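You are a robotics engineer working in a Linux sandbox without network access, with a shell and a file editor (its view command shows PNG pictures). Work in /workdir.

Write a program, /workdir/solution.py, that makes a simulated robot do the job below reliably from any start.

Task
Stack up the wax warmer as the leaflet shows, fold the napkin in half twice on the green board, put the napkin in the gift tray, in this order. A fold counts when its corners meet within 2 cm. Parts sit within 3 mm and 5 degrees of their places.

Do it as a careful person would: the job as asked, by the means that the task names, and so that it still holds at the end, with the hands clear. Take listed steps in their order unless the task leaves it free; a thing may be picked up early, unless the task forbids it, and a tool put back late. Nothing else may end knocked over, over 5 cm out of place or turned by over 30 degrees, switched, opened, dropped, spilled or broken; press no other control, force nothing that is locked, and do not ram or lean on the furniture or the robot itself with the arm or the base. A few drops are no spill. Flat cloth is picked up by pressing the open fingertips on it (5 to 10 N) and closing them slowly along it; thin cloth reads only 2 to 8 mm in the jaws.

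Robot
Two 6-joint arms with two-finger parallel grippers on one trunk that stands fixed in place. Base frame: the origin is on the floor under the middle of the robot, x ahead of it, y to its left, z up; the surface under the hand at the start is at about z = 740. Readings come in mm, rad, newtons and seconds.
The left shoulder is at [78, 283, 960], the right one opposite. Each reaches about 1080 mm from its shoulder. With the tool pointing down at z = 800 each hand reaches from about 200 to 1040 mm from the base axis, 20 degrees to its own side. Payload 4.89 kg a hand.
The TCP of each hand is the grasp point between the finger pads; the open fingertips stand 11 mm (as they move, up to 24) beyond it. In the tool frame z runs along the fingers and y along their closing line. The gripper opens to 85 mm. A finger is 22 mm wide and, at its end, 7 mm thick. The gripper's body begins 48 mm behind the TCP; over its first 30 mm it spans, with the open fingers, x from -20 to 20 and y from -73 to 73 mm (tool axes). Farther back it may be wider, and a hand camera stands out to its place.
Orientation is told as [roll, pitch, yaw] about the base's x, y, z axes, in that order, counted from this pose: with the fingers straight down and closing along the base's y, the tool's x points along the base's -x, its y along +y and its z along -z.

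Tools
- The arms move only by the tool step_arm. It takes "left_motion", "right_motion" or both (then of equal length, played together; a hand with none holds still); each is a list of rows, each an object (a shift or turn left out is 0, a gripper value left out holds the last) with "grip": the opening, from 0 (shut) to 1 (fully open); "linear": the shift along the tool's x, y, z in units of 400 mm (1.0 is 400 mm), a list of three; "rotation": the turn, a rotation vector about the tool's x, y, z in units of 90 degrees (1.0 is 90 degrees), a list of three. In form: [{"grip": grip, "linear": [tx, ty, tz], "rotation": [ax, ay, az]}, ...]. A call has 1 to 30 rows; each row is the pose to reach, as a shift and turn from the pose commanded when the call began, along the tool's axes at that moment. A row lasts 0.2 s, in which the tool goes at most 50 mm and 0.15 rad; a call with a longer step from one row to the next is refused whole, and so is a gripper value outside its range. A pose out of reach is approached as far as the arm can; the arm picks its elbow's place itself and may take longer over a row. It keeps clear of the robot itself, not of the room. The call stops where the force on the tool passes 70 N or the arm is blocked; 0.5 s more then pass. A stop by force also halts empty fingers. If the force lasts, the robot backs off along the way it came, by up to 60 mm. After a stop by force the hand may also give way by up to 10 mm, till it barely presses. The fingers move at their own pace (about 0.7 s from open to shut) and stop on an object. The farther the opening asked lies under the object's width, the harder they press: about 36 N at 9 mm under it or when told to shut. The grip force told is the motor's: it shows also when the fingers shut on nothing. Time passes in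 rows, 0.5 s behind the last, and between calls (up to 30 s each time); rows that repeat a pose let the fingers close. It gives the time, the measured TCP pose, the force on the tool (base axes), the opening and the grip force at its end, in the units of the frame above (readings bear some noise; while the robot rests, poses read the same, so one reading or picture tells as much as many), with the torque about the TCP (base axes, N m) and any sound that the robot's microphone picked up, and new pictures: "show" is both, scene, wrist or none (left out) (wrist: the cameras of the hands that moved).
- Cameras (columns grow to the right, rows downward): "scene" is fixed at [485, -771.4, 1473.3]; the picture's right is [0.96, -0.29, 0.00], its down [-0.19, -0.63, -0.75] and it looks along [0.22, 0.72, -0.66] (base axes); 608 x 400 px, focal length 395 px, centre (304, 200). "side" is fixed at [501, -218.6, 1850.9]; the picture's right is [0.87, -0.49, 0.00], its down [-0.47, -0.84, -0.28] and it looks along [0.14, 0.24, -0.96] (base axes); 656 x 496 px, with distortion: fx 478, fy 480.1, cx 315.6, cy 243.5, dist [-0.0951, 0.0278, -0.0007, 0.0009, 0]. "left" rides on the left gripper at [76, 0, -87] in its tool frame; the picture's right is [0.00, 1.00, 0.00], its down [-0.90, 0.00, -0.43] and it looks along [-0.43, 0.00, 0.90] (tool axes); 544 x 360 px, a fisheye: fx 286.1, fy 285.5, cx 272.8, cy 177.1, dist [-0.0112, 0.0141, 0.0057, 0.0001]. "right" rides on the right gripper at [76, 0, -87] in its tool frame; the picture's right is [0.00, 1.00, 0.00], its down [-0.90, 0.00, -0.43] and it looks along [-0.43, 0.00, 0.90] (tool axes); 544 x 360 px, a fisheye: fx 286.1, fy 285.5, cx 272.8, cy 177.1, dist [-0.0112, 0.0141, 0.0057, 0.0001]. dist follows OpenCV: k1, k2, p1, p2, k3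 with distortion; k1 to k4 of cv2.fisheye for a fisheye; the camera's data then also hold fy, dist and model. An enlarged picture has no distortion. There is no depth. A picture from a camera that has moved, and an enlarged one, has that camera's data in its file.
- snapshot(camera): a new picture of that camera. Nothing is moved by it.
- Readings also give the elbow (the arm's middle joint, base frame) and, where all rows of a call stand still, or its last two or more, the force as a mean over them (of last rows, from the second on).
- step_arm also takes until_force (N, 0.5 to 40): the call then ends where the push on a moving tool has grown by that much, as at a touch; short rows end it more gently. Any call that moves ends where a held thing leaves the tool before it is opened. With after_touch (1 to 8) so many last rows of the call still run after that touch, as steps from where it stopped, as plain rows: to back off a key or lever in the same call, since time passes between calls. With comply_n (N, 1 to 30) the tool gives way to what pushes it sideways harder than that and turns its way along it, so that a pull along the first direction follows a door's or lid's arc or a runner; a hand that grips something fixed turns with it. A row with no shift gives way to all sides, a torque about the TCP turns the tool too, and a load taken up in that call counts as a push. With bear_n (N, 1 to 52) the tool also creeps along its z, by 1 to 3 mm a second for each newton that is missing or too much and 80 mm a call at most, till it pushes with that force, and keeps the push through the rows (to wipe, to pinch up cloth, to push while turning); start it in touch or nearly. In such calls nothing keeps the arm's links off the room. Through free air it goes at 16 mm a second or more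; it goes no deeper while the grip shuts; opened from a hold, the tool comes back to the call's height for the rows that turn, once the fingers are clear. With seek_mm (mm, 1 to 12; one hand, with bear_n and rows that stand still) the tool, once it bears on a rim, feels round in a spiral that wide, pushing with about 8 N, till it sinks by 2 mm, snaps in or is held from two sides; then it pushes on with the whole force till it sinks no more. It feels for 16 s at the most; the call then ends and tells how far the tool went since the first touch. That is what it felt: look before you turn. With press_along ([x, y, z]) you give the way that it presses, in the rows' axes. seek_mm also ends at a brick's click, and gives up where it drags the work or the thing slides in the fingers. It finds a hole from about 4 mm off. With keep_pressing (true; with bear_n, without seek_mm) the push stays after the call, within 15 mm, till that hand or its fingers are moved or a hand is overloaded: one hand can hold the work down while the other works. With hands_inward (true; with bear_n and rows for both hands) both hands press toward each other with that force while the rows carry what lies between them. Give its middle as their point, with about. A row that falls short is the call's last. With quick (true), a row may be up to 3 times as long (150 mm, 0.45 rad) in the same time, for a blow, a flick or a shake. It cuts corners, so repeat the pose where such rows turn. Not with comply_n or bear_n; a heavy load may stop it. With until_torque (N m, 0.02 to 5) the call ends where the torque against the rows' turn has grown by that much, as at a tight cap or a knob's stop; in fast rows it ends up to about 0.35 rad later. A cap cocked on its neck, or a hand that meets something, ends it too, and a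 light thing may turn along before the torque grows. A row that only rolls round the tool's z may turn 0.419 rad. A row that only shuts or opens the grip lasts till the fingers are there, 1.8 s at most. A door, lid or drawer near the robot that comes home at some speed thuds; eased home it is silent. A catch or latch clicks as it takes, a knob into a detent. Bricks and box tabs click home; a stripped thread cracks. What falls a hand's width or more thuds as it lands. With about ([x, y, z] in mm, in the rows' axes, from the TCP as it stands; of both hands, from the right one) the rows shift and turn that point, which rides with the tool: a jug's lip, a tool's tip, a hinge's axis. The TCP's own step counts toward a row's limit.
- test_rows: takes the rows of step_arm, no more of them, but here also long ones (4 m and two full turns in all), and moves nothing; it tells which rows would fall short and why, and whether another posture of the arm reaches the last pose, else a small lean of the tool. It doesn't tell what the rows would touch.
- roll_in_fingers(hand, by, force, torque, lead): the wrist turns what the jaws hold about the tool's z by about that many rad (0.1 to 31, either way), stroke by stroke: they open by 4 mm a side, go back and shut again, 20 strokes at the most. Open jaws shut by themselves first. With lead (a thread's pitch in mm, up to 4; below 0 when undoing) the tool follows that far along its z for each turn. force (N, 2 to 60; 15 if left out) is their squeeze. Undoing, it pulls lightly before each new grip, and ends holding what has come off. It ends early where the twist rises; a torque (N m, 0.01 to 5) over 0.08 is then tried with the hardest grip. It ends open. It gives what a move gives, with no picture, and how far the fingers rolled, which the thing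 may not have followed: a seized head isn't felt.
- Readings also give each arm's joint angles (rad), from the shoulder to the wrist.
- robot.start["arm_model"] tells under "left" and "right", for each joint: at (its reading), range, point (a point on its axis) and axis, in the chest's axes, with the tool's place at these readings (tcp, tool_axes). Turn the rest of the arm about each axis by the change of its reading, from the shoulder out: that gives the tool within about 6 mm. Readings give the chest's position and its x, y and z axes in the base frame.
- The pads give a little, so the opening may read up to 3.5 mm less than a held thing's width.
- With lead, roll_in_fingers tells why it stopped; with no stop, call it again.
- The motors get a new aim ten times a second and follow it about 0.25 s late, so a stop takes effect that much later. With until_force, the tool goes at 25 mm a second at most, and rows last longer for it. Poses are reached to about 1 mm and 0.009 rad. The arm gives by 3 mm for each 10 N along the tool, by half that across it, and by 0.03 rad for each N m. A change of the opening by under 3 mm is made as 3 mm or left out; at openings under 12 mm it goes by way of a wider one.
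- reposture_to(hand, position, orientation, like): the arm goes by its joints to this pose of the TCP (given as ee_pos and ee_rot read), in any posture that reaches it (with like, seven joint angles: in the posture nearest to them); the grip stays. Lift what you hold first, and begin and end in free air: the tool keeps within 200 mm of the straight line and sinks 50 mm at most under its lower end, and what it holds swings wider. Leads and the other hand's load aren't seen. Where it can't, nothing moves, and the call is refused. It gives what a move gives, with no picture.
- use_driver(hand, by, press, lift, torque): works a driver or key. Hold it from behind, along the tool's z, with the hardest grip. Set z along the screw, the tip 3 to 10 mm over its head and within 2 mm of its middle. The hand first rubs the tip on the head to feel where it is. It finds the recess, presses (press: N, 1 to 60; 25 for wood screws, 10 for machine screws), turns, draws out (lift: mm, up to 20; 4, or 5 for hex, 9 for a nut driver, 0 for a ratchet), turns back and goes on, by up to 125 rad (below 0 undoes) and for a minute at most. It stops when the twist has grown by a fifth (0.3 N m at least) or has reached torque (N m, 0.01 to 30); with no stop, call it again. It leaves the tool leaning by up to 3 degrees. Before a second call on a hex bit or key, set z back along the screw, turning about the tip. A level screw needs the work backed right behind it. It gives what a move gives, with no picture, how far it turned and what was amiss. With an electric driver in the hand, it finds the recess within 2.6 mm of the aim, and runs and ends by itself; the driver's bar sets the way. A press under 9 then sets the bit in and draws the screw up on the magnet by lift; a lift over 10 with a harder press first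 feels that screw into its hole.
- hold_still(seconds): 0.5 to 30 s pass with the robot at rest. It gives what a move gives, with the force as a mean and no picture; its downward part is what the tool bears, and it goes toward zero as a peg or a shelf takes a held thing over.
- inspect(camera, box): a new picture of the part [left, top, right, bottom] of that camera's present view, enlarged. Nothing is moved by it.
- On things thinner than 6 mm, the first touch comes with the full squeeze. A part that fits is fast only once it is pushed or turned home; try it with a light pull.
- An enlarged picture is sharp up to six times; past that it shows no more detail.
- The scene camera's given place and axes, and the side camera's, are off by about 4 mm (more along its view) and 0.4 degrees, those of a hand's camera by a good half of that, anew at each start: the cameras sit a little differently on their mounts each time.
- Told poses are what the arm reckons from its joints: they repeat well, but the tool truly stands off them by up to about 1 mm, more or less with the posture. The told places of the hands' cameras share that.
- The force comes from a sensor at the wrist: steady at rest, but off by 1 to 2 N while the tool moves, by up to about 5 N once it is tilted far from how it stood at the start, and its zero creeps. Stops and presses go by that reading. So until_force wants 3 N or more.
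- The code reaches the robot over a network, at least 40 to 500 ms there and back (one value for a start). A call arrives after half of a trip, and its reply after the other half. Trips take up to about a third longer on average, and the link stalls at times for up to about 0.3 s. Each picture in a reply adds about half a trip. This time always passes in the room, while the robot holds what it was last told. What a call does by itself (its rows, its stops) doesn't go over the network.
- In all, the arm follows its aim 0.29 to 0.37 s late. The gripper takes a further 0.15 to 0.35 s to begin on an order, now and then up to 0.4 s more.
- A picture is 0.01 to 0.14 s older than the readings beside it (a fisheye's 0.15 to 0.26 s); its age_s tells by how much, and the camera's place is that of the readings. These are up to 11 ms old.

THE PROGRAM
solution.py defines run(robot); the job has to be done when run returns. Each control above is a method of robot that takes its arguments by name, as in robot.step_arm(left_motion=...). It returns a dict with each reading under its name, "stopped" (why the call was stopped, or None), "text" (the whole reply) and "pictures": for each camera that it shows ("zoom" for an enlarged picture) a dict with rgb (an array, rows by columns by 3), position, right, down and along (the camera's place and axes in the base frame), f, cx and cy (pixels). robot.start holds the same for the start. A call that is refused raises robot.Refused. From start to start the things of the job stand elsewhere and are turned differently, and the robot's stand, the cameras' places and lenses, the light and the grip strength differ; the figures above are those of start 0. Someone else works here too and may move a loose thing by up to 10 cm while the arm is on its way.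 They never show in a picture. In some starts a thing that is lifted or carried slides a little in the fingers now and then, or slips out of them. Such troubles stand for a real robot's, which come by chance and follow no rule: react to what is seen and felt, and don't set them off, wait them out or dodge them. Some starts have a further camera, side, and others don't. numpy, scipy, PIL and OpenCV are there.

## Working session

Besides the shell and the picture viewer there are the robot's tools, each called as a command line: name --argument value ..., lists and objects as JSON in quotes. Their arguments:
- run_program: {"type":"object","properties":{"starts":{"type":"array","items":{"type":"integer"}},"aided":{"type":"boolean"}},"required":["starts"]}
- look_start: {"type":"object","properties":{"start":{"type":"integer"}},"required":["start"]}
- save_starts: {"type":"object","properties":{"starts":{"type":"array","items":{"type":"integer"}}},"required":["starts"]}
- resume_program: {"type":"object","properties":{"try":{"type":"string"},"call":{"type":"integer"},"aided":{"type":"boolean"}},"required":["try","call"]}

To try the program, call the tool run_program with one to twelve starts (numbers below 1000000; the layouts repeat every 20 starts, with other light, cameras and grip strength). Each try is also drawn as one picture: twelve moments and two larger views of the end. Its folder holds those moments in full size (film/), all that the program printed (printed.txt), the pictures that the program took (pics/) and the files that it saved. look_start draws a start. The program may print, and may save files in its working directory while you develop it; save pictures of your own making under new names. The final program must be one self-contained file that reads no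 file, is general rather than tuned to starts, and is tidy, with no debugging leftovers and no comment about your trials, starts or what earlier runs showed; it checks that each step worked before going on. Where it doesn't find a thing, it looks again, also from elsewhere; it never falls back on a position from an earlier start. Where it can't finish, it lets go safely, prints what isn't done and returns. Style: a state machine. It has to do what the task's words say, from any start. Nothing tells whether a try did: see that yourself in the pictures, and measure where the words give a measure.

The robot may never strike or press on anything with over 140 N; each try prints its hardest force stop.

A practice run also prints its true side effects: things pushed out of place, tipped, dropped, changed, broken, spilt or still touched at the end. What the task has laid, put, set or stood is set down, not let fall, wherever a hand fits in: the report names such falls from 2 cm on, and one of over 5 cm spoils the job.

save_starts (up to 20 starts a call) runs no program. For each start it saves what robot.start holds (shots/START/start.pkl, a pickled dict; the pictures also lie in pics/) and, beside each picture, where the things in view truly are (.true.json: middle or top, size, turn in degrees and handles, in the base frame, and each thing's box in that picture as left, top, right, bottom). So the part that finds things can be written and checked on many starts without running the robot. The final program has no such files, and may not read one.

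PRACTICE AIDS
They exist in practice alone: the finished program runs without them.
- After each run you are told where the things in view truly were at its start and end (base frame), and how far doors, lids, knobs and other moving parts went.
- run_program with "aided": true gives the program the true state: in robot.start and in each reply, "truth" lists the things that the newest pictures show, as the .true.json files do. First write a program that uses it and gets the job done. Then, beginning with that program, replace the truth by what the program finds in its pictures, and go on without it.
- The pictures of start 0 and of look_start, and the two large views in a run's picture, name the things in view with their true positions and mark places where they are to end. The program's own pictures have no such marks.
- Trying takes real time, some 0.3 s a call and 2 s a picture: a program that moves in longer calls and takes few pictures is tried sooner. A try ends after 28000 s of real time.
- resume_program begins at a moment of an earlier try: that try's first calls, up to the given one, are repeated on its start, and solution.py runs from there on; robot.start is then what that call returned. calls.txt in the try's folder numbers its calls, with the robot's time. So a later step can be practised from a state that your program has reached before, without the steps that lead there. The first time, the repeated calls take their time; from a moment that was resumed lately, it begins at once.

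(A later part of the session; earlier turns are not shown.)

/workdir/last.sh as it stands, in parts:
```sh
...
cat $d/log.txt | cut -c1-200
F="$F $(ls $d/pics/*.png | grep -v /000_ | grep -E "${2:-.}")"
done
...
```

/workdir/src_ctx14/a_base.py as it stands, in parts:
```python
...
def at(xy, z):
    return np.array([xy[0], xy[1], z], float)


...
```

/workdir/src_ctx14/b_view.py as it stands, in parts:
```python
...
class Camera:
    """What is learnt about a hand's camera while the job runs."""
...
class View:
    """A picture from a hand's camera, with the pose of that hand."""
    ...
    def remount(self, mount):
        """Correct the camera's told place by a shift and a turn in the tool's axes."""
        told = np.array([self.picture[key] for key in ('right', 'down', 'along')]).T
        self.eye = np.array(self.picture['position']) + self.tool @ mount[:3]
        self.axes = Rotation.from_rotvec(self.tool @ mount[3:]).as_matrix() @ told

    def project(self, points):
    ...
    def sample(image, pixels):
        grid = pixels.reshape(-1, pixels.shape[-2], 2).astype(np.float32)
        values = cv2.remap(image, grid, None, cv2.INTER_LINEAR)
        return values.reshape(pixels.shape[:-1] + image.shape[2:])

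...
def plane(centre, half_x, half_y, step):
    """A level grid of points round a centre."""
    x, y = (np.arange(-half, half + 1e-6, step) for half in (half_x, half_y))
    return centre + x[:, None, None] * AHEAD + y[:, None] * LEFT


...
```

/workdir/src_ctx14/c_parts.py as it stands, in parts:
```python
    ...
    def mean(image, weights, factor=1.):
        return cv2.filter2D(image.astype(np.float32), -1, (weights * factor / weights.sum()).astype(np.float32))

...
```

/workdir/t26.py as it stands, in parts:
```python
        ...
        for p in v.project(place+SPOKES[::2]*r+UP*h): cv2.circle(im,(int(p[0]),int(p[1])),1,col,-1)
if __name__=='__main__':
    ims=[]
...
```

run_program --starts '[3014,3015,3016,3017,3018,3019,3020,3021,3022,3023,3024,3025]'

```text
start 3014: the program ran to its end; ended at 631 s after 345 calls; force stops 0; side effects: none; picture: runs/116_start3014/film.png
truly, at the start (base frame, mm): warmer foot middle [737.0, 162.0, 750.0], turned 81.0 degrees; tealight cup middle [613.0, 452.0, 749.0], turned 75.0 degrees; tealight middle [766.0, 309.0, 756.0], turned 24.0 degrees; warmer sleeve middle [699.0, 422.0, 775.0], turned 98.0 degrees; copper collar middle [596.0, 174.0, 749.0], turned -145.0 degrees; melting dish middle [835.0, 428.0, 750.0], turned 110.0 degrees; wax tart middle [662.0, 325.0, 748.0], turned -92.0 degrees; pierced dome middle [852.0, 287.0, 760.0], turned -63.0 degrees; napkin middle [694.0, -66.0, 744.0], its own corners [[545.0, 76.0, 745.0], [551.0, -205.0, 745.0], [835.0, -203.0, 745.0], [828.0, 78.0, 745.0]], 100% lying open; green board top [710.0, -70.0, 744.0], turned -90.0 degrees; gift tray top [761.0, -380.0, 745.0], turned -94.0 degrees; wax tablet middle [705.0, 670.0, 789.0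], turned -82.0 degrees; folded class t-shirt middle [752.0, 677.0, 771.0], turned -89.0 degrees; folded class t-shirt middle [744.0, 669.0, 750.0], turned -91.0 degrees; gift tray middle [761.0, -380.0, 751.0], turned -94.0 degrees; warmer leaflet middle [1059.0, 266.0, 873.0], turned -96.0 degrees
truly, at the end (base frame, mm): warmer foot middle [737.0, 162.0, 750.0], turned 81.0 degrees; tealight cup middle [737.0, 161.0, 758.0], turned 74.0 degrees; tealight middle [737.0, 161.0, 769.0], turned 24.0 degrees; warmer sleeve middle [737.0, 162.0, 789.0], turned 98.0 degrees; copper collar middle [738.0, 162.0, 826.0], turned -145.0 degrees; melting dish middle [738.0, 162.0, 839.0], turned 106.0 degrees; wax tart middle [738.0, 161.0, 849.0], turned -101.0 degrees; pierced dome middle [739.0, 162.0, 863.0], turned -63.0 degrees; napkin middle [764.0, -377.0, 748.0], its own corners [[701.0, -300.0, 748.0], [703.0, -305.0, 746.0], [710.0, -302.0, 747.0], [709.0, -301.0, 748.0]], 27% lying open; green board top [710.0, -70.0, 744.0], turned -90.0 degrees; gift tray top [761.0, -380.0, 745.0], turned -94.0 degrees; gift tray middle [761.0, -380.0, 751.0], turned -94.0 degrees; wax tablet middle [705.0, 670.0, 789.0], turned -82.0 degrees; folded class t-shirt middle [752.0, 677.0, 771.0], turned -89.0 degrees; folded class t-shirt middle [744.0, 669.0, 750.0], turned -91.0 degrees
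Done: stack the wax warmer
Done: fold the napkin twice
Done: put the napkin in the gift tray

start 3015: the program ran to its end; ended at 760 s after 456 calls; force stops 0; side effects: none; picture: runs/116_start3015/film.png
truly, at the start (base frame, mm): warmer foot middle [762.0, 337.0, 750.0], turned -64.0 degrees; tealight cup middle [757.0, 457.0, 749.0], turned 173.0 degrees; tealight middle [641.0, 515.0, 756.0], turned 71.0 degrees; warmer sleeve middle [583.0, 337.0, 775.0], turned -1.0 degrees; copper collar middle [877.0, 292.0, 749.0], turned 94.0 degrees; melting dish middle [615.0, 250.0, 750.0], turned -174.0 degrees; wax tart middle [644.0, 441.0, 748.0], turned -14.0 degrees; pierced dome middle [841.0, 555.0, 760.0], turned -71.0 degrees; napkin middle [764.0, 6.0, 744.0], its own corners [[629.0, 162.0, 745.0], [608.0, -119.0, 745.0], [891.0, -144.0, 745.0], [911.0, 136.0, 745.0]], 100% lying open; green board top [760.0, 30.0, 744.0], turned -90.0 degrees; gift tray top [770.0, -272.0, 745.0], turned -87.0 degrees; gift tray middle [770.0, -272.0, 751.0], turned -87.0 degrees
truly, at the end (base frame, mm): warmer foot middle [838.0, 378.0, 750.0], turned -63.0 degrees; tealight cup middle [838.0, 378.0, 758.0], turned 172.0 degrees; tealight middle [837.0, 378.0, 769.0], turned 71.0 degrees; warmer sleeve middle [838.0, 378.0, 789.0], turned -1.0 degrees; copper collar middle [838.0, 378.0, 826.0], turned 115.0 degrees; melting dish middle [838.0, 378.0, 839.0], turned -173.0 degrees; wax tart middle [839.0, 378.0, 849.0], turned -11.0 degrees; pierced dome middle [838.0, 378.0, 863.0], turned -74.0 degrees; napkin middle [775.0, -271.0, 748.0], its own corners [[704.0, -201.0, 748.0], [706.0, -206.0, 746.0], [716.0, -200.0, 747.0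], [713.0, -200.0, 748.0]], 27% lying open; green board top [760.0, 30.0, 744.0], turned -90.0 degrees; gift tray top [770.0, -272.0, 745.0], turned -87.0 degrees; gift tray middle [770.0, -272.0, 751.0], turned -87.0 degrees
Done: stack the wax warmer
Done: fold the napkin twice
Done: put the napkin in the gift tray

start 3016: the program ran to its end; ended at 704 s after 345 calls; force stops 0; side effects: none; picture: runs/116_start3016/film.png
truly, at the start (base frame, mm): warmer foot middle [668.0, 347.0, 750.0], turned -86.0 degrees; tealight cup middle [579.0, 318.0, 749.0], turned 88.0 degrees; tealight middle [921.0, 334.0, 756.0], turned -96.0 degrees; warmer sleeve middle [734.0, 468.0, 775.0], turned -57.0 degrees; copper collar middle [832.0, 344.0, 749.0], turned -3.0 degrees; melting dish middle [836.0, 455.0, 750.0], turned -35.0 degrees; wax tart middle [626.0, 496.0, 748.0], turned -145.0 degrees; pierced dome middle [692.0, 604.0, 760.0], turned 0.0 degrees; napkin middle [702.0, 68.0, 744.0], its own corners [[565.0, 222.0, 745.0], [548.0, -59.0, 745.0], [831.0, -81.0, 745.0], [848.0, 200.0, 745.0]], 100% lying open; green board top [710.0, 80.0, 744.0], turned -90.0 degrees; gift tray top [674.0, -230.0, 745.0], turned -86.0 degrees; gift tray middle [674.0, -230.0, 751.0], turned -86.0 degrees
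truly, at the end (base frame, mm): warmer foot middle [669.0, 347.0, 750.0], turned -86.0 degrees; tealight cup middle [669.0, 347.0, 758.0], turned 87.0 degrees; tealight middle [669.0, 346.0, 769.0], turned -96.0 degrees; warmer sleeve middle [669.0, 347.0, 789.0], turned -56.0 degrees; copper collar middle [669.0, 347.0, 826.0], turned -3.0 degrees; melting dish middle [669.0, 347.0, 839.0], turned -36.0 degrees; wax tart middle [670.0, 347.0, 849.0], turned -147.0 degrees; pierced dome middle [670.0, 347.0, 863.0], turned 0.0 degrees; napkin middle [681.0, -225.0, 748.0], its own corners [[610.0, -154.0, 748.0], [613.0, -162.0, 746.0], [621.0, -154.0, 747.0], [617.0, -154.0, 748.0]], 29% lying open; green board top [710.0, 80.0, 744.0], turned -90.0 degrees; gift tray top [674.0, -230.0, 745.0], turned -86.0 degrees; gift tray middle [674.0, -230.0, 751.0], turned -86.0 degrees
Done: stack the wax warmer
Done: fold the napkin twice
Done: put the napkin in the gift tray

start 3017: the program ran to its end; ended at 683 s after 371 calls; force stops 0; side effects: none; picture: runs/116_start3017/film.png
truly, at the start (base frame, mm): warmer foot middle [834.0, 193.0, 750.0], turned -96.0 degrees; tealight cup middle [598.0, 283.0, 749.0], turned 113.0 degrees; tealight middle [724.0, 201.0, 756.0], turned -142.0 degrees; warmer sleeve middle [611.0, 173.0, 775.0], turned 175.0 degrees; copper collar middle [962.0, 352.0, 749.0], turned -81.0 degrees; melting dish middle [794.0, 298.0, 750.0], turned -67.0 degrees; wax tart middle [789.0, 382.0, 748.0], turned 87.0 degrees; pierced dome middle [702.0, 450.0, 760.0], turned -52.0 degrees; napkin middle [769.0, -88.0, 744.0], its own corners [[640.0, 73.0, 745.0], [609.0, -206.0, 745.0], [890.0, -242.0,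 745.0], [921.0, 38.0, 745.0]], 100% lying open; green board top [760.0, -70.0, 744.0], turned -90.0 degrees; gift tray top [686.0, -404.0, 745.0], turned -90.0 degrees; gift tray middle [686.0, -404.0, 751.0], turned -90.0 degrees
truly, at the end (base frame, mm): warmer foot middle [834.0, 193.0, 750.0], turned -96.0 degrees; tealight cup middle [834.0, 193.0, 758.0], turned 113.0 degrees; tealight middle [834.0, 192.0, 769.0], turned -141.0 degrees; warmer sleeve middle [834.0, 193.0, 789.0], turned 175.0 degrees; copper collar middle [834.0, 193.0, 826.0], turned -81.0 degrees; melting dish middle [834.0, 194.0, 839.0], turned -56.0 degrees; wax tart middle [835.0, 193.0, 849.0], turned 87.0 degrees; pierced dome middle [834.0, 193.0, 863.0], turned -52.0 degrees; napkin middle [689.0, -402.0, 748.0], its own corners [[621.0, -330.0, 748.0], [623.0, -334.0, 746.0], [631.0, -331.0, 747.0], [629.0, -330.0, 748.0]], 28% lying open; green board top [760.0, -70.0, 744.0], turned -90.0 degrees; gift tray top [686.0, -404.0, 745.0], turned -90.0 degrees; gift tray middle [686.0, -404.0, 751.0], turned -90.0 degrees; wax tablet middle [755.0, 670.0, 789.0], turned -82.0 degrees
Done: stack the wax warmer
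Done: fold the napkin twice
Done: put the napkin in the gift tray

start 3018: the program ran to its end; ended at 635 s after 354 calls; force stops 0; side effects: none; picture: runs/116_start3018/film.png
truly, at the start (base frame, mm): warmer foot middle [787.0, 152.0, 750.0], turned -175.0 degrees; tealight cup middle [673.0, 221.0, 749.0], turned -147.0 degrees; tealight middle [641.0, 112.0, 756.0], turned -147.0 degrees; warmer sleeve middle [771.0, 295.0, 775.0], turned -40.0 degrees; copper collar middle [903.0, 151.0, 749.0], turned 38.0 degrees; melting dish middle [876.0, 260.0, 750.0], turned -8.0 degrees; wax tart middle [644.0, 378.0, 748.0], turned 50.0 degrees; pierced dome middle [782.0, 400.0, 760.0], turned -101.0 degrees; napkin middle [784.0, -141.0, 744.0], its own corners [[636.0, 3.0, 745.0], [640.0, -279.0, 745.0], [923.0, -280.0, 745.0], [920.0, 1.0, 745.0]], 100% lying open; green board top [760.0, -120.0, 744.0], turned -90.0 degrees; gift tray top [781.0, -430.0, 745.0], turned -95.0 degrees; gift tray middle [781.0, -430.0, 751.0], turned -95.0 degrees
truly, at the end (base frame, mm): warmer foot middle [787.0, 152.0, 750.0], turned -175.0 degrees; tealight cup middle [786.0, 152.0, 758.0], turned -146.0 degrees; tealight middle [787.0, 152.0, 769.0], turned -147.0 degrees; warmer sleeve middle [786.0, 152.0, 789.0], turned -40.0 degrees; copper collar middle [786.0, 152.0, 826.0], turned 78.0 degrees; melting dish middle [786.0, 151.0, 839.0], turned -8.0 degrees; wax tart middle [788.0, 152.0, 849.0], turned 51.0 degrees; pierced dome middle [786.0, 151.0, 863.0], turned -102.0 degrees; napkin middle [781.0, -431.0, 748.0], its own corners [[719.0, -352.0, 748.0], [722.0, -358.0, 746.0], [730.0, -354.0, 747.0], [728.0, -352.0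, 748.0]], 27% lying open; green board top [760.0, -120.0, 744.0], turned -90.0 degrees; gift tray top [781.0, -430.0, 745.0], turned -95.0 degrees; wax tablet middle [755.0, 620.0, 789.0], turned -82.0 degrees; gift tray middle [781.0, -430.0, 751.0], turned -95.0 degrees; folded class t-shirt middle [802.0, 627.0, 771.0], turned -89.0 degrees; folded class t-shirt middle [794.0, 619.0, 750.0], turned -91.0 degrees
Done: stack the wax warmer
Done: fold the napkin twice
Done: put the napkin in the gift tray

start 3019: the program ran to its end; ended at 575 s after 344 calls; force stops 0; side effects: none; picture: runs/116_start3019/film.png
truly, at the start (base frame, mm): warmer foot middle [678.0, 244.0, 750.0], turned -83.0 degrees; tealight cup middle [758.0, 384.0, 749.0], turned -64.0 degrees; tealight middle [642.0, 420.0, 756.0], turned -164.0 degrees; warmer sleeve middle [525.0, 310.0, 775.0], turned -77.0 degrees; copper collar middle [652.0, 350.0, 749.0], turned -84.0 degrees; melting dish middle [550.0, 488.0, 750.0], turned -172.0 degrees; wax tart middle [482.0, 412.0, 748.0], turned 119.0 degrees; pierced dome middle [738.0, 520.0, 760.0], turned 144.0 degrees; napkin middle [655.0, -36.0, 744.0], its own corners [[492.0, 90.0, 745.0], [527.0, -189.0, 745.0], [809.0, -158.0, 745.0], [774.0, 121.0, 745.0]], 100% lying open; green board top [660.0, -20.0, 744.0], turned -90.0 degrees; gift tray top [655.0, -344.0, 745.0], turned -95.0 degrees; warmer leaflet middle [947.0, 275.0, 873.0], turned -83.0 degrees; gift tray middle [655.0, -344.0, 751.0], turned -95.0 degrees; wax tablet middle [655.0, 720.0, 789.0], turned -82.0 degrees; folded class t-shirt middle [702.0, 727.0, 771.0], turned -89.0 degrees; folded class t-shirt middle [694.0, 719.0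, 750.0], turned -91.0 degrees
truly, at the end (base frame, mm): warmer foot middle [677.0, 244.0, 750.0], turned -83.0 degrees; tealight cup middle [676.0, 244.0, 758.0], turned -65.0 degrees; tealight middle [676.0, 244.0, 769.0], turned -123.0 degrees; warmer sleeve middle [676.0, 244.0, 789.0], turned -78.0 degrees; copper collar middle [676.0, 244.0, 826.0], turned -64.0 degrees; melting dish middle [676.0, 244.0, 839.0], turned -172.0 degrees; wax tart middle [678.0, 245.0, 849.0], turned 119.0 degrees; pierced dome middle [677.0, 244.0, 863.0], turned 143.0 degrees; napkin middle [659.0, -344.0, 748.0], its own corners [[597.0, -265.0, 748.0], [599.0, -271.0, 746.0], [608.0, -268.0, 747.0], [606.0, -266.0, 748.0]], 28% lying open; green board top [660.0, -20.0, 744.0], turned -90.0 degrees; gift tray top [655.0, -344.0, 745.0], turned -95.0 degrees; gift tray middle [655.0, -344.0, 751.0], turned -95.0 degrees; wax tablet middle [655.0, 720.0, 789.0], turned -82.0 degrees; folded class t-shirt middle [702.0, 727.0, 771.0], turned -89.0 degrees; folded class t-shirt middle [694.0, 719.0, 750.0], turned -91.0 degrees
Done: stack the wax warmer
Done: fold the napkin twice
Done: put the napkin in the gift tray

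start 3020: the program ran to its end; ended at 623 s after 345 calls; force stops 0; side effects: none; picture: runs/116_start3020/film.png
truly, at the start (base frame, mm): warmer foot middle [702.0, 433.0, 750.0], turned 111.0 degrees; tealight cup middle [564.0, 177.0, 749.0], turned 138.0 degrees; tealight middle [778.0, 253.0, 756.0], turned -109.0 degrees; warmer sleeve middle [638.0, 257.0, 775.0], turned 92.0 degrees; copper collar middle [695.0, 149.0, 749.0], turned 168.0 degrees; melting dish middle [902.0, 403.0, 750.0], turned 56.0 degrees; wax tart middle [555.0, 357.0, 748.0], turned -51.0 degrees; pierced dome middle [906.0, 193.0, 760.0], turned -110.0 degrees; napkin middle [685.0, -92.0, 744.0], its own corners [[536.0, 50.0, 745.0], [542.0, -231.0, 745.0], [826.0, -229.0, 745.0], [819.0, 52.0, 745.0]], 100% lying open; green board top [710.0, -70.0, 744.0], turned -90.0 degrees; gift tray top [711.0, -386.0, 745.0], turned -88.0 degrees; wax tablet middle [705.0, 670.0, 789.0], turned -82.0 degrees; gift tray middle [711.0, -386.0, 751.0], turned -88.0 degrees; folded class t-shirt middle [752.0, 677.0, 771.0], turned -89.0 degrees; folded class t-shirt middle [744.0, 669.0, 750.0], turned -91.0 degrees
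truly, at the end (base frame, mm): warmer foot middle [703.0, 427.0, 750.0], turned 111.0 degrees; tealight cup middle [703.0, 427.0, 758.0], turned 135.0 degrees; tealight middle [703.0, 427.0, 769.0], turned -108.0 degrees; warmer sleeve middle [703.0, 427.0, 789.0], turned 93.0 degrees; copper collar middle [703.0, 426.0, 826.0], turned 168.0 degrees; melting dish middle [703.0, 426.0, 839.0], turned 56.0 degrees; wax tart middle [704.0, 427.0, 849.0], turned -51.0 degrees; pierced dome middle [703.0, 427.0, 863.0], turned -109.0 degrees; napkin middle [716.0, -384.0, 748.0], its own corners [[648.0, -310.0, 748.0], [650.0, -316.0, 746.0], [658.0, -312.0, 747.0], [656.0, -311.0, 748.0]], 28% lying open; green board top [710.0, -70.0, 744.0], turned -90.0 degrees; gift tray top [711.0, -386.0, 745.0], turned -88.0 degrees; gift tray middle [711.0, -386.0, 751.0], turned -88.0 degrees; wax tablet middle [705.0, 670.0, 789.0], turned -82.0 degrees; folded class t-shirt middle [752.0, 677.0, 771.0], turned -89.0 degrees; folded class t-shirt middle [744.0, 669.0, 750.0], turned -91.0 degrees
Done: stack the wax warmer
Done: fold the napkin twice
Done: put the napkin in the gift tray

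start 3021: the program ran to its end; ended at 709 s after 428 calls; force stops 0; side effects: none; picture: runs/116_start3021/film.png
truly, at the start (base frame, mm): warmer foot middle [736.0, 329.0, 750.0], turned 72.0 degrees; tealight cup middle [767.0, 621.0, 749.0], turned 41.0 degrees; tealight middle [591.0, 537.0, 756.0], turned -24.0 degrees; warmer sleeve middle [611.0, 356.0, 775.0], turned 21.0 degrees; copper collar middle [894.0, 340.0, 749.0], turned 63.0 degrees; melting dish middle [899.0, 557.0, 750.0], turned 68.0 degrees; wax tart middle [640.0, 441.0, 748.0], turned -170.0 degrees; pierced dome middle [812.0, 477.0, 760.0], turned 91.0 degrees; napkin middle [730.0, 75.0, 744.0], its own corners [[581.0, 217.0, 745.0], [587.0, -64.0, 745.0], [871.0, -62.0, 745.0], [864.0, 219.0, 745.0]], 100% lying open; green board top [710.0, 80.0, 744.0], turned -90.0 degrees; gift tray top [674.0, -235.0, 745.0], turned -93.0 degrees; gift tray middle [674.0, -235.0, 751.0], turned -93.0 degrees
truly, at the end (base frame, mm): warmer foot middle [737.0, 329.0, 750.0], turned 72.0 degrees; tealight cup middle [737.0, 329.0, 758.0], turned 46.0 degrees; tealight middle [736.0, 329.0, 769.0], turned -23.0 degrees; warmer sleeve middle [737.0, 328.0, 789.0], turned 33.0 degrees; copper collar middle [737.0, 329.0, 826.0], turned 59.0 degrees; melting dish middle [737.0, 328.0, 839.0], turned 69.0 degrees; wax tart middle [737.0, 329.0, 849.0], turned -170.0 degrees; pierced dome middle [737.0, 328.0, 863.0], turned 91.0 degrees; napkin middle [683.0, -233.0, 748.0], its own corners [[618.0, -156.0, 748.0], [621.0, -162.0, 746.0], [629.0, -158.0, 747.0], [626.0, -157.0, 748.0]], 28% lying open; green board top [710.0, 80.0, 744.0], turned -90.0 degrees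; gift tray top [674.0, -235.0, 745.0], turned -93.0 degrees; gift tray middle [674.0, -235.0, 751.0], turned -93.0 degrees
Done: stack the wax warmer
Done: fold the napkin twice
Done: put the napkin in the gift tray

start 3022: the program ran to its end; ended at 609 s after 367 calls; force stops 0; side effects: none; picture: runs/116_start3022/film.png
truly, at the start (base frame, mm): warmer foot middle [743.0, 181.0, 750.0], turned 16.0 degrees; tealight cup middle [598.0, 156.0, 749.0], turned 165.0 degrees; tealight middle [848.0, 404.0, 756.0], turned -18.0 degrees; warmer sleeve middle [710.0, 287.0, 775.0], turned -91.0 degrees; copper collar middle [896.0, 222.0, 749.0], turned 101.0 degrees; melting dish middle [928.0, 312.0, 750.0], turned 38.0 degrees; wax tart middle [628.0, 260.0, 748.0], turned 148.0 degrees; pierced dome middle [624.0, 411.0, 760.0], turned 13.0 degrees; napkin middle [749.0, -82.0, 744.0], its own corners [[588.0, 46.0, 745.0], [619.0, -233.0, 745.0], [902.0, -206.0, 745.0], [870.0, 74.0, 745.0]], 100% lying open; green board top [760.0, -70.0, 744.0], turned -90.0 degrees; gift tray top [684.0, -377.0, 745.0], turned -92.0 degrees; wax tablet middle [755.0, 670.0, 789.0], turned -82.0 degrees; gift tray middle [684.0, -377.0, 751.0], turned -92.0 degrees; folded class t-shirt middle [802.0, 677.0, 771.0], turned -89.0 degrees; folded class t-shirt middle [794.0, 669.0, 750.0], turned -91.0 degrees
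truly, at the end (base frame, mm): warmer foot middle [743.0, 181.0, 750.0], turned 16.0 degrees; tealight cup middle [743.0, 181.0, 758.0], turned 165.0 degrees; tealight middle [743.0, 180.0, 769.0], turned -21.0 degrees; warmer sleeve middle [742.0, 181.0, 789.0], turned -91.0 degrees; copper collar middle [743.0, 180.0, 826.0], turned 101.0 degrees; melting dish middle [743.0, 181.0, 839.0], turned 38.0 degrees; wax tart middle [744.0, 181.0, 849.0], turned 148.0 degrees; pierced dome middle [744.0, 181.0, 863.0], turned 15.0 degrees; napkin middle [691.0, -373.0, 748.0], its own corners [[632.0, -294.0, 748.0], [611.0, -316.0, 746.0], [637.0, -297.0, 746.0], [643.0, -293.0, 747.0]], 29% lying open; green board top [760.0, -70.0, 744.0], turned -90.0 degrees; gift tray top [684.0, -377.0, 745.0], turned -92.0 degrees; gift tray middle [684.0, -377.0, 751.0], turned -92.0 degrees; wax tablet middle [755.0, 670.0, 789.0], turned -82.0 degrees
Done: stack the wax warmer
Done: fold the napkin twice
Done: put the napkin in the gift tray

start 3023: the program ran to its end; ended at 587 s after 344 calls; force stops 0; side effects: none; picture: runs/116_start3023/film.png
truly, at the start (base frame, mm): warmer foot middle [571.0, 376.0, 750.0], turned 90.0 degrees; tealight cup middle [702.0, 510.0, 749.0], turned -157.0 degrees; tealight middle [561.0, 591.0, 756.0], turned 104.0 degrees; warmer sleeve middle [860.0, 506.0, 775.0], turned -115.0 degrees; copper collar middle [678.0, 359.0, 749.0], turned -174.0 degrees; melting dish middle [797.0, 358.0, 750.0], turned -168.0 degrees; wax tart middle [631.0, 508.0, 748.0], turned -3.0 degrees; pierced dome middle [765.0, 609.0, 760.0], turned 167.0 degrees; napkin middle [693.0, 104.0, 744.0], its own corners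 [[541.0, 243.0, 745.0], [553.0, -38.0, 745.0], [837.0, -30.0, 745.0], [824.0, 251.0, 745.0]], 100% lying open; green board top [710.0, 80.0, 744.0], turned -90.0 degrees; gift tray top [722.0, -231.0, 745.0], turned -90.0 degrees; wax tablet middle [705.0, 820.0, 789.0], turned -82.0 degrees; folded class t-shirt middle [752.0, 827.0, 771.0], turned -89.0 degrees; gift tray middle [722.0, -231.0, 751.0], turned -90.0 degrees; folded class t-shirt middle [744.0, 819.0, 750.0], turned -91.0 degrees
truly, at the end (base frame, mm): warmer foot middle [572.0, 376.0, 750.0], turned 90.0 degrees; tealight cup middle [572.0, 376.0, 758.0], turned -162.0 degrees; tealight middle [572.0, 376.0, 769.0], turned 104.0 degrees; warmer sleeve middle [572.0, 376.0, 789.0], turned -115.0 degrees; copper collar middle [572.0, 376.0, 826.0], turned 161.0 degrees; melting dish middle [573.0, 376.0, 839.0], turned -169.0 degrees; wax tart middle [573.0, 377.0, 849.0], turned -3.0 degrees; pierced dome middle [573.0, 376.0, 863.0], turned 166.0 degrees; napkin middle [725.0, -231.0, 748.0], its own corners [[657.0, -157.0, 748.0], [660.0, -162.0, 746.0], [669.0, -158.0, 747.0], [666.0, -157.0, 748.0]], 27% lying open; green board top [710.0, 80.0, 744.0], turned -90.0 degrees; gift tray top [722.0, -231.0, 745.0], turned -90.0 degrees; gift tray middle [722.0, -231.0, 751.0], turned -90.0 degrees
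Done: stack the wax warmer
Done: fold the napkin twice
Done: put the napkin in the gift tray

start 3024: the program ran to its end; ended at 735 s after 344 calls; force stops 0; side effects: none; picture: runs/116_start3024/film.png
truly, at the start (base frame, mm): warmer foot middle [710.0, 198.0, 750.0], turned -101.0 degrees; tealight cup middle [586.0, 279.0, 749.0], turned 157.0 degrees; tealight middle [853.0, 237.0, 756.0], turned 144.0 degrees; warmer sleeve middle [808.0, 434.0, 775.0], turned -10.0 degrees; copper collar middle [771.0, 308.0, 749.0], turned -12.0 degrees; melting dish middle [863.0, 341.0, 750.0], turned 36.0 degrees; wax tart middle [526.0, 217.0, 748.0], turned 88.0 degrees; pierced dome middle [598.0, 404.0, 760.0], turned 116.0 degrees; napkin middle [735.0, -79.0, 744.0], its own corners [[593.0, 70.0, 745.0], [585.0, -211.0, 745.0], [869.0, -223.0, 745.0], [876.0, 58.0, 745.0]], 100% lying open; green board top [710.0, -70.0, 744.0], turned -90.0 degrees; gift tray top [743.0, -371.0, 745.0], turned -91.0 degrees; gift tray middle [743.0, -371.0, 751.0], turned -91.0 degrees
truly, at the end (base frame, mm): warmer foot middle [711.0, 198.0, 750.0], turned -101.0 degrees; tealight cup middle [710.0, 199.0, 758.0], turned 157.0 degrees; tealight middle [710.0, 198.0, 769.0], turned 145.0 degrees; warmer sleeve middle [710.0, 199.0, 789.0], turned -10.0 degrees; copper collar middle [710.0, 199.0, 826.0], turned -11.0 degrees; melting dish middle [710.0, 199.0, 839.0], turned 36.0 degrees; wax tart middle [711.0, 198.0, 849.0], turned 88.0 degrees; pierced dome middle [711.0, 199.0, 863.0], turned 115.0 degrees; napkin middle [746.0, -370.0, 748.0], its own corners [[678.0, -296.0, 748.0], [682.0, -301.0, 746.0], [689.0, -297.0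, 747.0], [686.0, -296.0, 748.0]], 27% lying open; green board top [710.0, -70.0, 744.0], turned -90.0 degrees; gift tray top [743.0, -371.0, 745.0], turned -91.0 degrees; gift tray middle [743.0, -371.0, 751.0], turned -91.0 degrees; wax tablet middle [705.0, 670.0, 789.0], turned -82.0 degrees; folded class t-shirt middle [752.0, 677.0, 771.0], turned -89.0 degrees; folded class t-shirt middle [744.0, 669.0, 750.0], turned -91.0 degrees
Done: stack the wax warmer
Done: fold the napkin twice
Done: put the napkin in the gift tray

start 3025: the program ran to its end; ended at 618 s after 371 calls; force stops 0; side effects: none; picture: runs/116_start3025/film.png
truly, at the start (base frame, mm): warmer foot middle [593.0, 191.0, 750.0], turned -23.0 degrees; tealight cup middle [488.0, 136.0, 749.0], turned 76.0 degrees; tealight middle [547.0, 314.0, 756.0], turned 45.0 degrees; warmer sleeve middle [652.0, 431.0, 775.0], turned 28.0 degrees; copper collar middle [773.0, 224.0, 749.0], turned -44.0 degrees; melting dish middle [819.0, 115.0, 750.0], turned -3.0 degrees; wax tart middle [730.0, 115.0, 748.0], turned -89.0 degrees; pierced dome middle [810.0, 401.0, 760.0], turned -162.0 degrees; napkin middle [630.0, -131.0, 744.0], its own corners [[488.0, 18.0, 745.0], [481.0, -263.0, 745.0], [764.0, -275.0, 745.0], [771.0, 6.0, 745.0]], 100% lying open; green board top [660.0, -120.0, 744.0], turned -90.0 degrees; gift tray top [609.0, -428.0, 745.0], turned -96.0 degrees; gift tray middle [609.0, -428.0, 751.0], turned -96.0 degrees; wax tablet middle [655.0, 620.0, 789.0], turned -82.0 degrees; folded class t-shirt middle [702.0, 627.0, 771.0], turned -89.0 degrees; folded class t-shirt middle [694.0, 619.0, 750.0], turned -91.0 degrees; warmer leaflet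 middle [1022.0, 144.0, 873.0], turned -93.0 degrees
truly, at the end (base frame, mm): warmer foot middle [593.0, 191.0, 750.0], turned -23.0 degrees; tealight cup middle [593.0, 191.0, 758.0], turned 75.0 degrees; tealight middle [593.0, 190.0, 769.0], turned 46.0 degrees; warmer sleeve middle [592.0, 190.0, 789.0], turned 28.0 degrees; copper collar middle [593.0, 191.0, 826.0], turned -44.0 degrees; melting dish middle [593.0, 191.0, 839.0], turned -3.0 degrees; wax tart middle [593.0, 191.0, 849.0], turned -88.0 degrees; pierced dome middle [593.0, 191.0, 863.0], turned -163.0 degrees; napkin middle [610.0, -424.0, 748.0], its own corners [[550.0, -344.0, 748.0], [550.0, -351.0, 746.0], [561.0, -346.0, 747.0], [558.0, -345.0, 748.0]], 27% lying open; green board top [660.0, -120.0, 744.0], turned -90.0 degrees; gift tray top [609.0, -428.0, 745.0], turned -96.0 degrees; gift tray middle [609.0, -428.0, 751.0], turned -96.0 degrees; wax tablet middle [655.0, 620.0, 789.0], turned -82.0 degrees; folded class t-shirt middle [702.0, 627.0, 771.0], turned -89.0 degrees; folded class t-shirt middle [694.0, 619.0, 750.0], turned -91.0 degrees
Done: stack the wax warmer
Done: fold the napkin twice
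Done: put the napkin in the gift tray
```

```bash
cd /workdir && ls runs/116_start3022/pics | grep png | tail -22 | tr '\n' ' '; cat t23.py; cat src/d_flat.py; tail -120 runs/116_start3022/calls.txt | tr '\n' ';' | cut -c1-3000
```

```text
242_zoom.png 246_left.png 251_zoom.png 259_zoom.png 264_left.png 267_left.png 271_right.png 274_right.png 279_left.png 282_left.png 305_left.png 308_left.png 332_left.png 335_left.png 355_left.png 358_left.png 362_right.png 365_right.png 385_right.png 388_right.png 406_right.png 409_right.png import glob,pickle,sys
exec(''.join(open(f).read() for f in sorted(glob.glob('/workdir/src/*.py'))))
rows=[]
for d in sorted(glob.glob('runs/%s*'%sys.argv[1])):
    D=pickle.load(open(d+'/data.pkl','rb')); E=[e for e in D if e['tag'].startswith(('see_napkin','check_tray'))][2::2]; ims=[]
    for e in (E[:4]+E[-1:]):
        c=Camera(); c.mount,c.table_colour=e['cam']; P=dict(e['pic']); P['rgb']=cv2.imdecode(P['rgb'],1); v=View(P,*e['pose'],e['gap'],c)
        g=plane(at(e['truth']['napkin']['centre'],747),110,110,1.1)
        ims.append(v.sample(v.picture['rgb'],v.project(g))[::-1,::-1,::-1].copy())
    cv2.putText(ims[0],d[-4:],(5,15),0,.5,(0,255,255)); rows.append(np.vstack((ims+[0*ims[0]]*5)[:5]))
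cv2.imwrite('view/q.png',np.hstack(rows))
# ---------------------------------------------------------------- finding board, napkin and tray

class Outline:
    """A flat, roughly rectangular thing. Its axes are the ones nearest to ahead and left."""

    def __init__(self, points):
        self.points = points
        angle = cv2.minAreaRect(points[:, :2].astype(np.float32))[2]
        self.yaw = (angle + 45) % 90 - 45
        self.ahead, self.left = (turn(UP, self.yaw) @ axis for axis in (AHEAD, LEFT))
        spans = points @ np.array([self.ahead, self.left]).T
        self.size = np.ptp(spans, axis=0)
        middle = spans.min(0) + self.size / 2
        self.centre = self.ahead * middle[0] + self.left * middle[1] + UP * points[0, 2]

    def corner(self, ahead, left):
        return self.points[(self.points @ (self.ahead * ahead + self.left * left)).argmax()]

    def edge(self, start, direction, lanes=(0,)):
        """How far the outline lies from a point along a direction: the mean over lanes to its sides."""
        along, aside = (self.points - start) @ direction, (self.points - start) @ np.cross(UP, direction)
        off = [np.abs(aside - lane) for lane in lanes]
        return float(np.mean([along[d <= max(2, d.min())].max() for d in off]))

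    def overhang(self, inner):
        """How far another outline sticks out over this one's rectangle."""
        spans = np.abs((inner.points - self.centre) @ np.array([self.ahead, self.left]).T)
        return float((spans - self.size / 2).max())


class FlatMap:
    """Views laid over each other as seen from above, each spot sorted by its colour."""
    KINDS = {'pale': (0, 0, 0), 'napkin': NAPKIN_COLOUR, 'board': BOARD_COLOUR, 'tray': TRAY_COLOUR}

    def __init__(self, views, centre, half, step=1.):
        self.grid, self.step = plane(centre, half, half, step), step
        seen = [view.colours(self.grid) for view in views]
        count = sum(shows.astype(np.float32) for _, shows in seen)
        colours = sum(colours * shows[..., None] for colours, shows in seen) / np.maximum(count, 1)[..., None]
        self.colours = cv2.GaussianBlur(colours, (0, 0), 1)
        scores = np.array([likeness(self.colours, colour, (.12, .12, .6)) for colour in self.KINDS.values()])
        known = (count > 0) & (scores.max(0) > .02)
        pale = (scores.argmax(0) == 0).astype(np.uint8)
        scores[0] *= cv2.morphologyEx(pale, cv2.MORPH_OPEN, self.brush(4))     # two colours blur into a pale seam
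        self.kind = np.where(known, scores.argmax(0), -1)

    def brush(self, width):
        return np.ones((int(width / self.step) | 1,) * 2, np.uint8)

    def mask(self, kind):
        return (self.kind == list(self.KINDS).index(kind)).astype(np.uint8)

    def outline(self, *kinds, least=90.):
        """The largest patch of these kinds, with stripes bridged, if it is no smaller than least squared."""
        mask = cv2.morphologyEx(sum(self.mask(kind) for kind in kinds), cv2.MORPH_OPEN, self.brush(5))
        mask = cv2.morphologyEx(mask, cv2.MORPH_CLOSE, self.brush(17))
        rim = max(cv2.findContours(mask, cv2.RETR_EXTERNAL, cv2.CHAIN_APPROX_NONE)[0], key=cv2.contourArea,
                  default=None)
        if rim is None or cv2.contourArea(rim) * self.step ** 2 < least ** 2:
            return None
        return Outline(self.grid[rim[:, 0, 1], rim[:, 0, 0]])

    def onto_stripe(self, point, across):
        """The point, shifted across onto the napkin's stripe if one runs close by."""
        offsets = self.grid[self.mask('napkin') == 0] - point
        near = (np.abs(offsets @ across) < 22) & (np.abs(offsets @ np.cross(UP, across)) < 4)
        if near.sum() * self.step ** 2 < 20:
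            return point
        return point + across * np.median(offsets[near] @ across)


248 374.5 s step_arm;249 376.9 s step_arm;250 378.2 s step_arm;251 379.9 s step_arm;252 381.7 s step_arm;253 383.4 s step_arm;254 387.3 s step_arm;255 389.2 s step_arm;256 391.4 s step_arm;257 394.1 s step_arm;258 398.6 s step_arm;259 404.2 s step_arm;260 406.1 s step_arm;261 407.8 s step_arm;262 409.3 s step_arm;263 413.1 s step_arm;264 414.6 s step_arm;265 418.2 s step_arm;266 419.3 s hold_still;267 419.3 s snapshot;268 420.7 s step_arm;269 421.8 s hold_still;270 421.8 s snapshot;271 425.2 s step_arm;272 426.5 s step_arm;273 428.5 s step_arm;274 430.6 s step_arm;275 432.0 s step_arm;276 433.7 s step_arm;277 435.4 s step_arm;278 437.1 s step_arm;279 438.9 s step_arm;280 444.0 s step_arm;281 446.0 s step_arm;282 448.3 s step_arm;283 451.0 s step_arm;284 455.4 s step_arm;285 461.1 s step_arm;286 463.0 s step_arm;287 464.7 s step_arm;288 466.8 s step_arm;289 469.1 s step_arm;290 470.0 s step_arm;291 471.1 s hold_still;292 471.1 s snapshot;293 472.5 s step_arm;294 473.6 s hold_still;295 473.6 s snapshot;296 477.7 s step_arm;297 480.8 s step_arm;298 482.1 s step_arm;299 483.8 s step_arm;300 487.3 s step_arm;301 489.0 s step_arm;302 490.6 s step_arm;303 494.1 s step_arm;304 495.8 s step_arm;305 497.1 s step_arm;306 500.6 s step_arm;307 502.4 s step_arm;308 505.1 s step_arm;309 506.6 s step_arm;310 509.5 s step_arm;311 514.2 s step_arm;312 515.2 s hold_still;313 515.3 s snapshot;314 517.6 s step_arm;315 518.7 s hold_still;316 518.8 s snapshot;317 522.8 s step_arm;318 524.5 s step_arm;319 525.5 s hold_still;320 525.6 s snapshot;321 527.0 s step_arm;322 528.1 s hold_still;323 528.1 s snapshot;324 530.1 s step_arm;325 531.4 s step_arm;326 533.2 s step_arm;327 534.8 s step_arm;328 535.8 s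 hold_still;329 539.7 s step_arm;330 541.3 s step_arm;331 545.0 s step_arm;332 546.7 s step_arm;333 553.4 s step_arm;334 555.4 s step_arm;335 557.7 s step_arm;336 559.8 s step_arm;337 562.5 s step_arm;338 564.0 s step_arm;339 566.0 s step_arm;340 567.0 s hold_still;341 567.1 s snapshot;342 568.5 s step_arm;343 569.5 s hold_still;344 569.6 s snapshot;345 571.9 s step_arm;346 573.2 s step_arm;347 574.9 s step_arm;348 578.5 s step_arm;349 580.2 s step_arm;350 581.7 s step_arm;351 585.2 s step_arm;352 586.9 s step_arm;353 588.2 s step_arm;354 591.8 s step_arm;355 593.5 s step_arm;356 596.2 s step_arm;357 597.9 s step_arm;358 599.5 s step_arm;359 601.0 s step_arm;360 602.0 s hold_still;361 602.1 s snapshot;362 603.5 s step_arm;363 604.5 s hold_still;364 604.6 s snapshot;365 605.8 s step_arm;366 606.7 s step_arm;367 609.1 s step_arm;
```

View /workdir/runs/116_start3022/film.png

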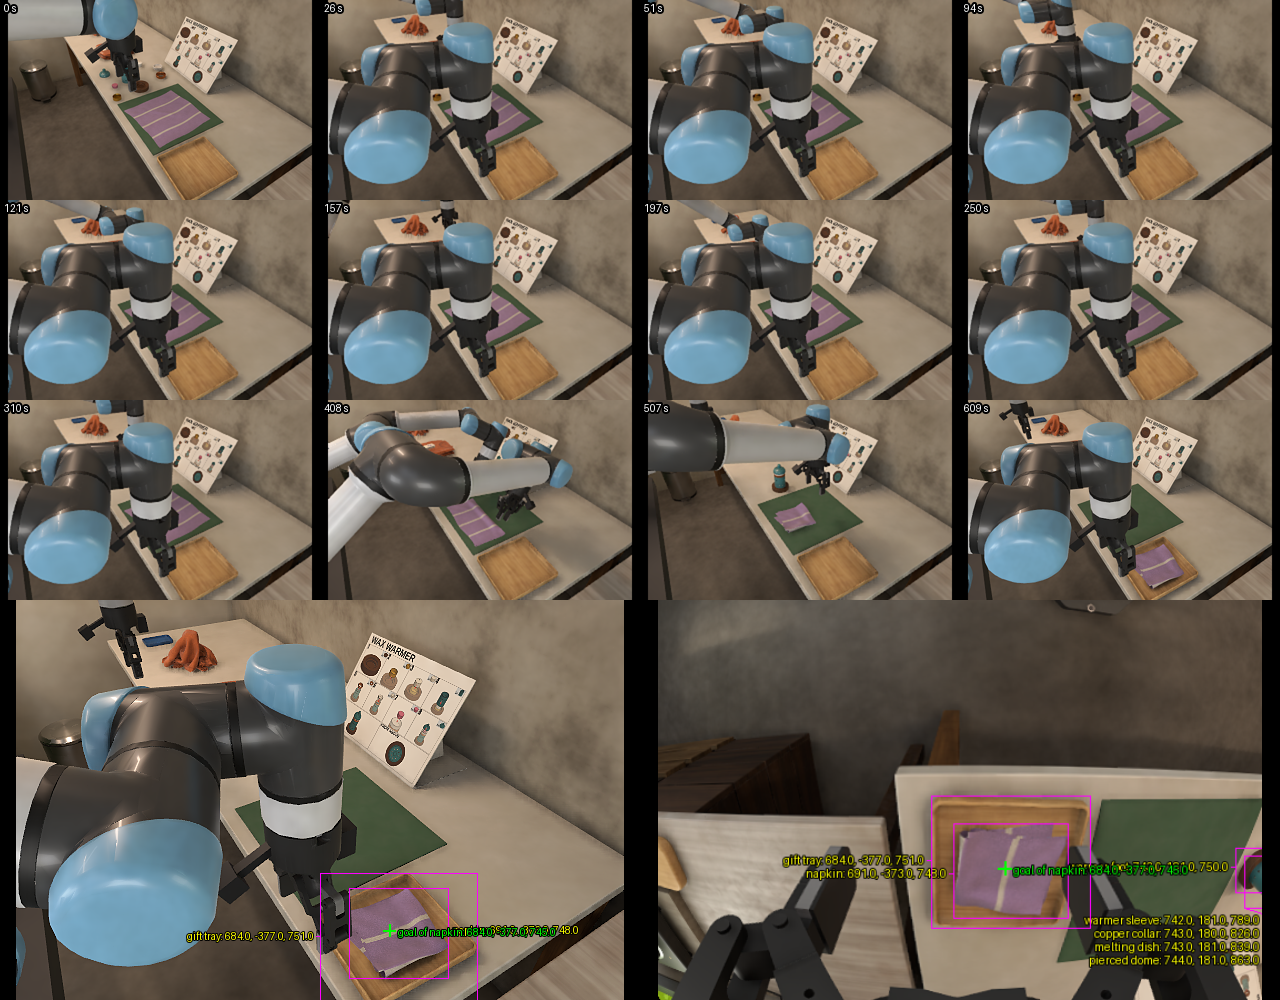

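```bash
cd /workdir && cat > t32.py <<'E'
import glob,json,sys,os
exec(''.join(open(f).read() for f in sorted(glob.glob('/workdir/src/*.py'))))
def load(f):
    P=json.load(open(f[:-3]+'json')); P['rgb']=cv2.imread(f)[...,::-1].copy()
    r,d,a=(np.array(P[k]) for k in('right','down','along'))
    x=-.9035*d-.4286*a; z=-.4286*d+.9035*a; tool=np.array([x,r,z]).T
    return View(P,np.array(P['position'])-tool@(76,0,-87),tool,85,Camera())
if __name__=='__main__':
  rows=[]
  for d in sys.argv[1:]:
    d=glob.glob('runs/*%s'%d)[-1]
    F=[f for f in sorted(glob.glob(d+'/pics/*.png')) if not f.endswith('zoom.png')]
    F=[F[i] for i in(-12,-10,-8,-4,-2)]; ims=[]
    for f in F:
        v=load(f); g=plane(at(v.tcp+(20,0,0),747),240,240,2); im=v.sample(v.picture['rgb'],v.project(g)).astype(float)
        m=(im[...,0]>im[...,1]*1.15)&(im[...,2]>im[...,1]*1.03)&(im.sum(-1)>120); m=cv2.morphologyEx(m.astype(np.uint8),cv2.MORPH_OPEN,np.ones((5,5)))>0
        c=g[m].mean(0); g=plane(c,110,150 if f is F[0] else 110,.7)
        ims.append(v.sample(v.picture['rgb'],v.project(g))[::-1,::-1,::-1].copy())
    cv2.putText(ims[0],d[-4:],(5,15),0,.5,(0,255,255)); rows.append(np.hstack(ims))
  cv2.imwrite('view/q.png',np.vstack(rows))
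E
python3 t32.py 116_start3022 116_start3023 116_start3017 113_start2010
```

```text
(no output)
```

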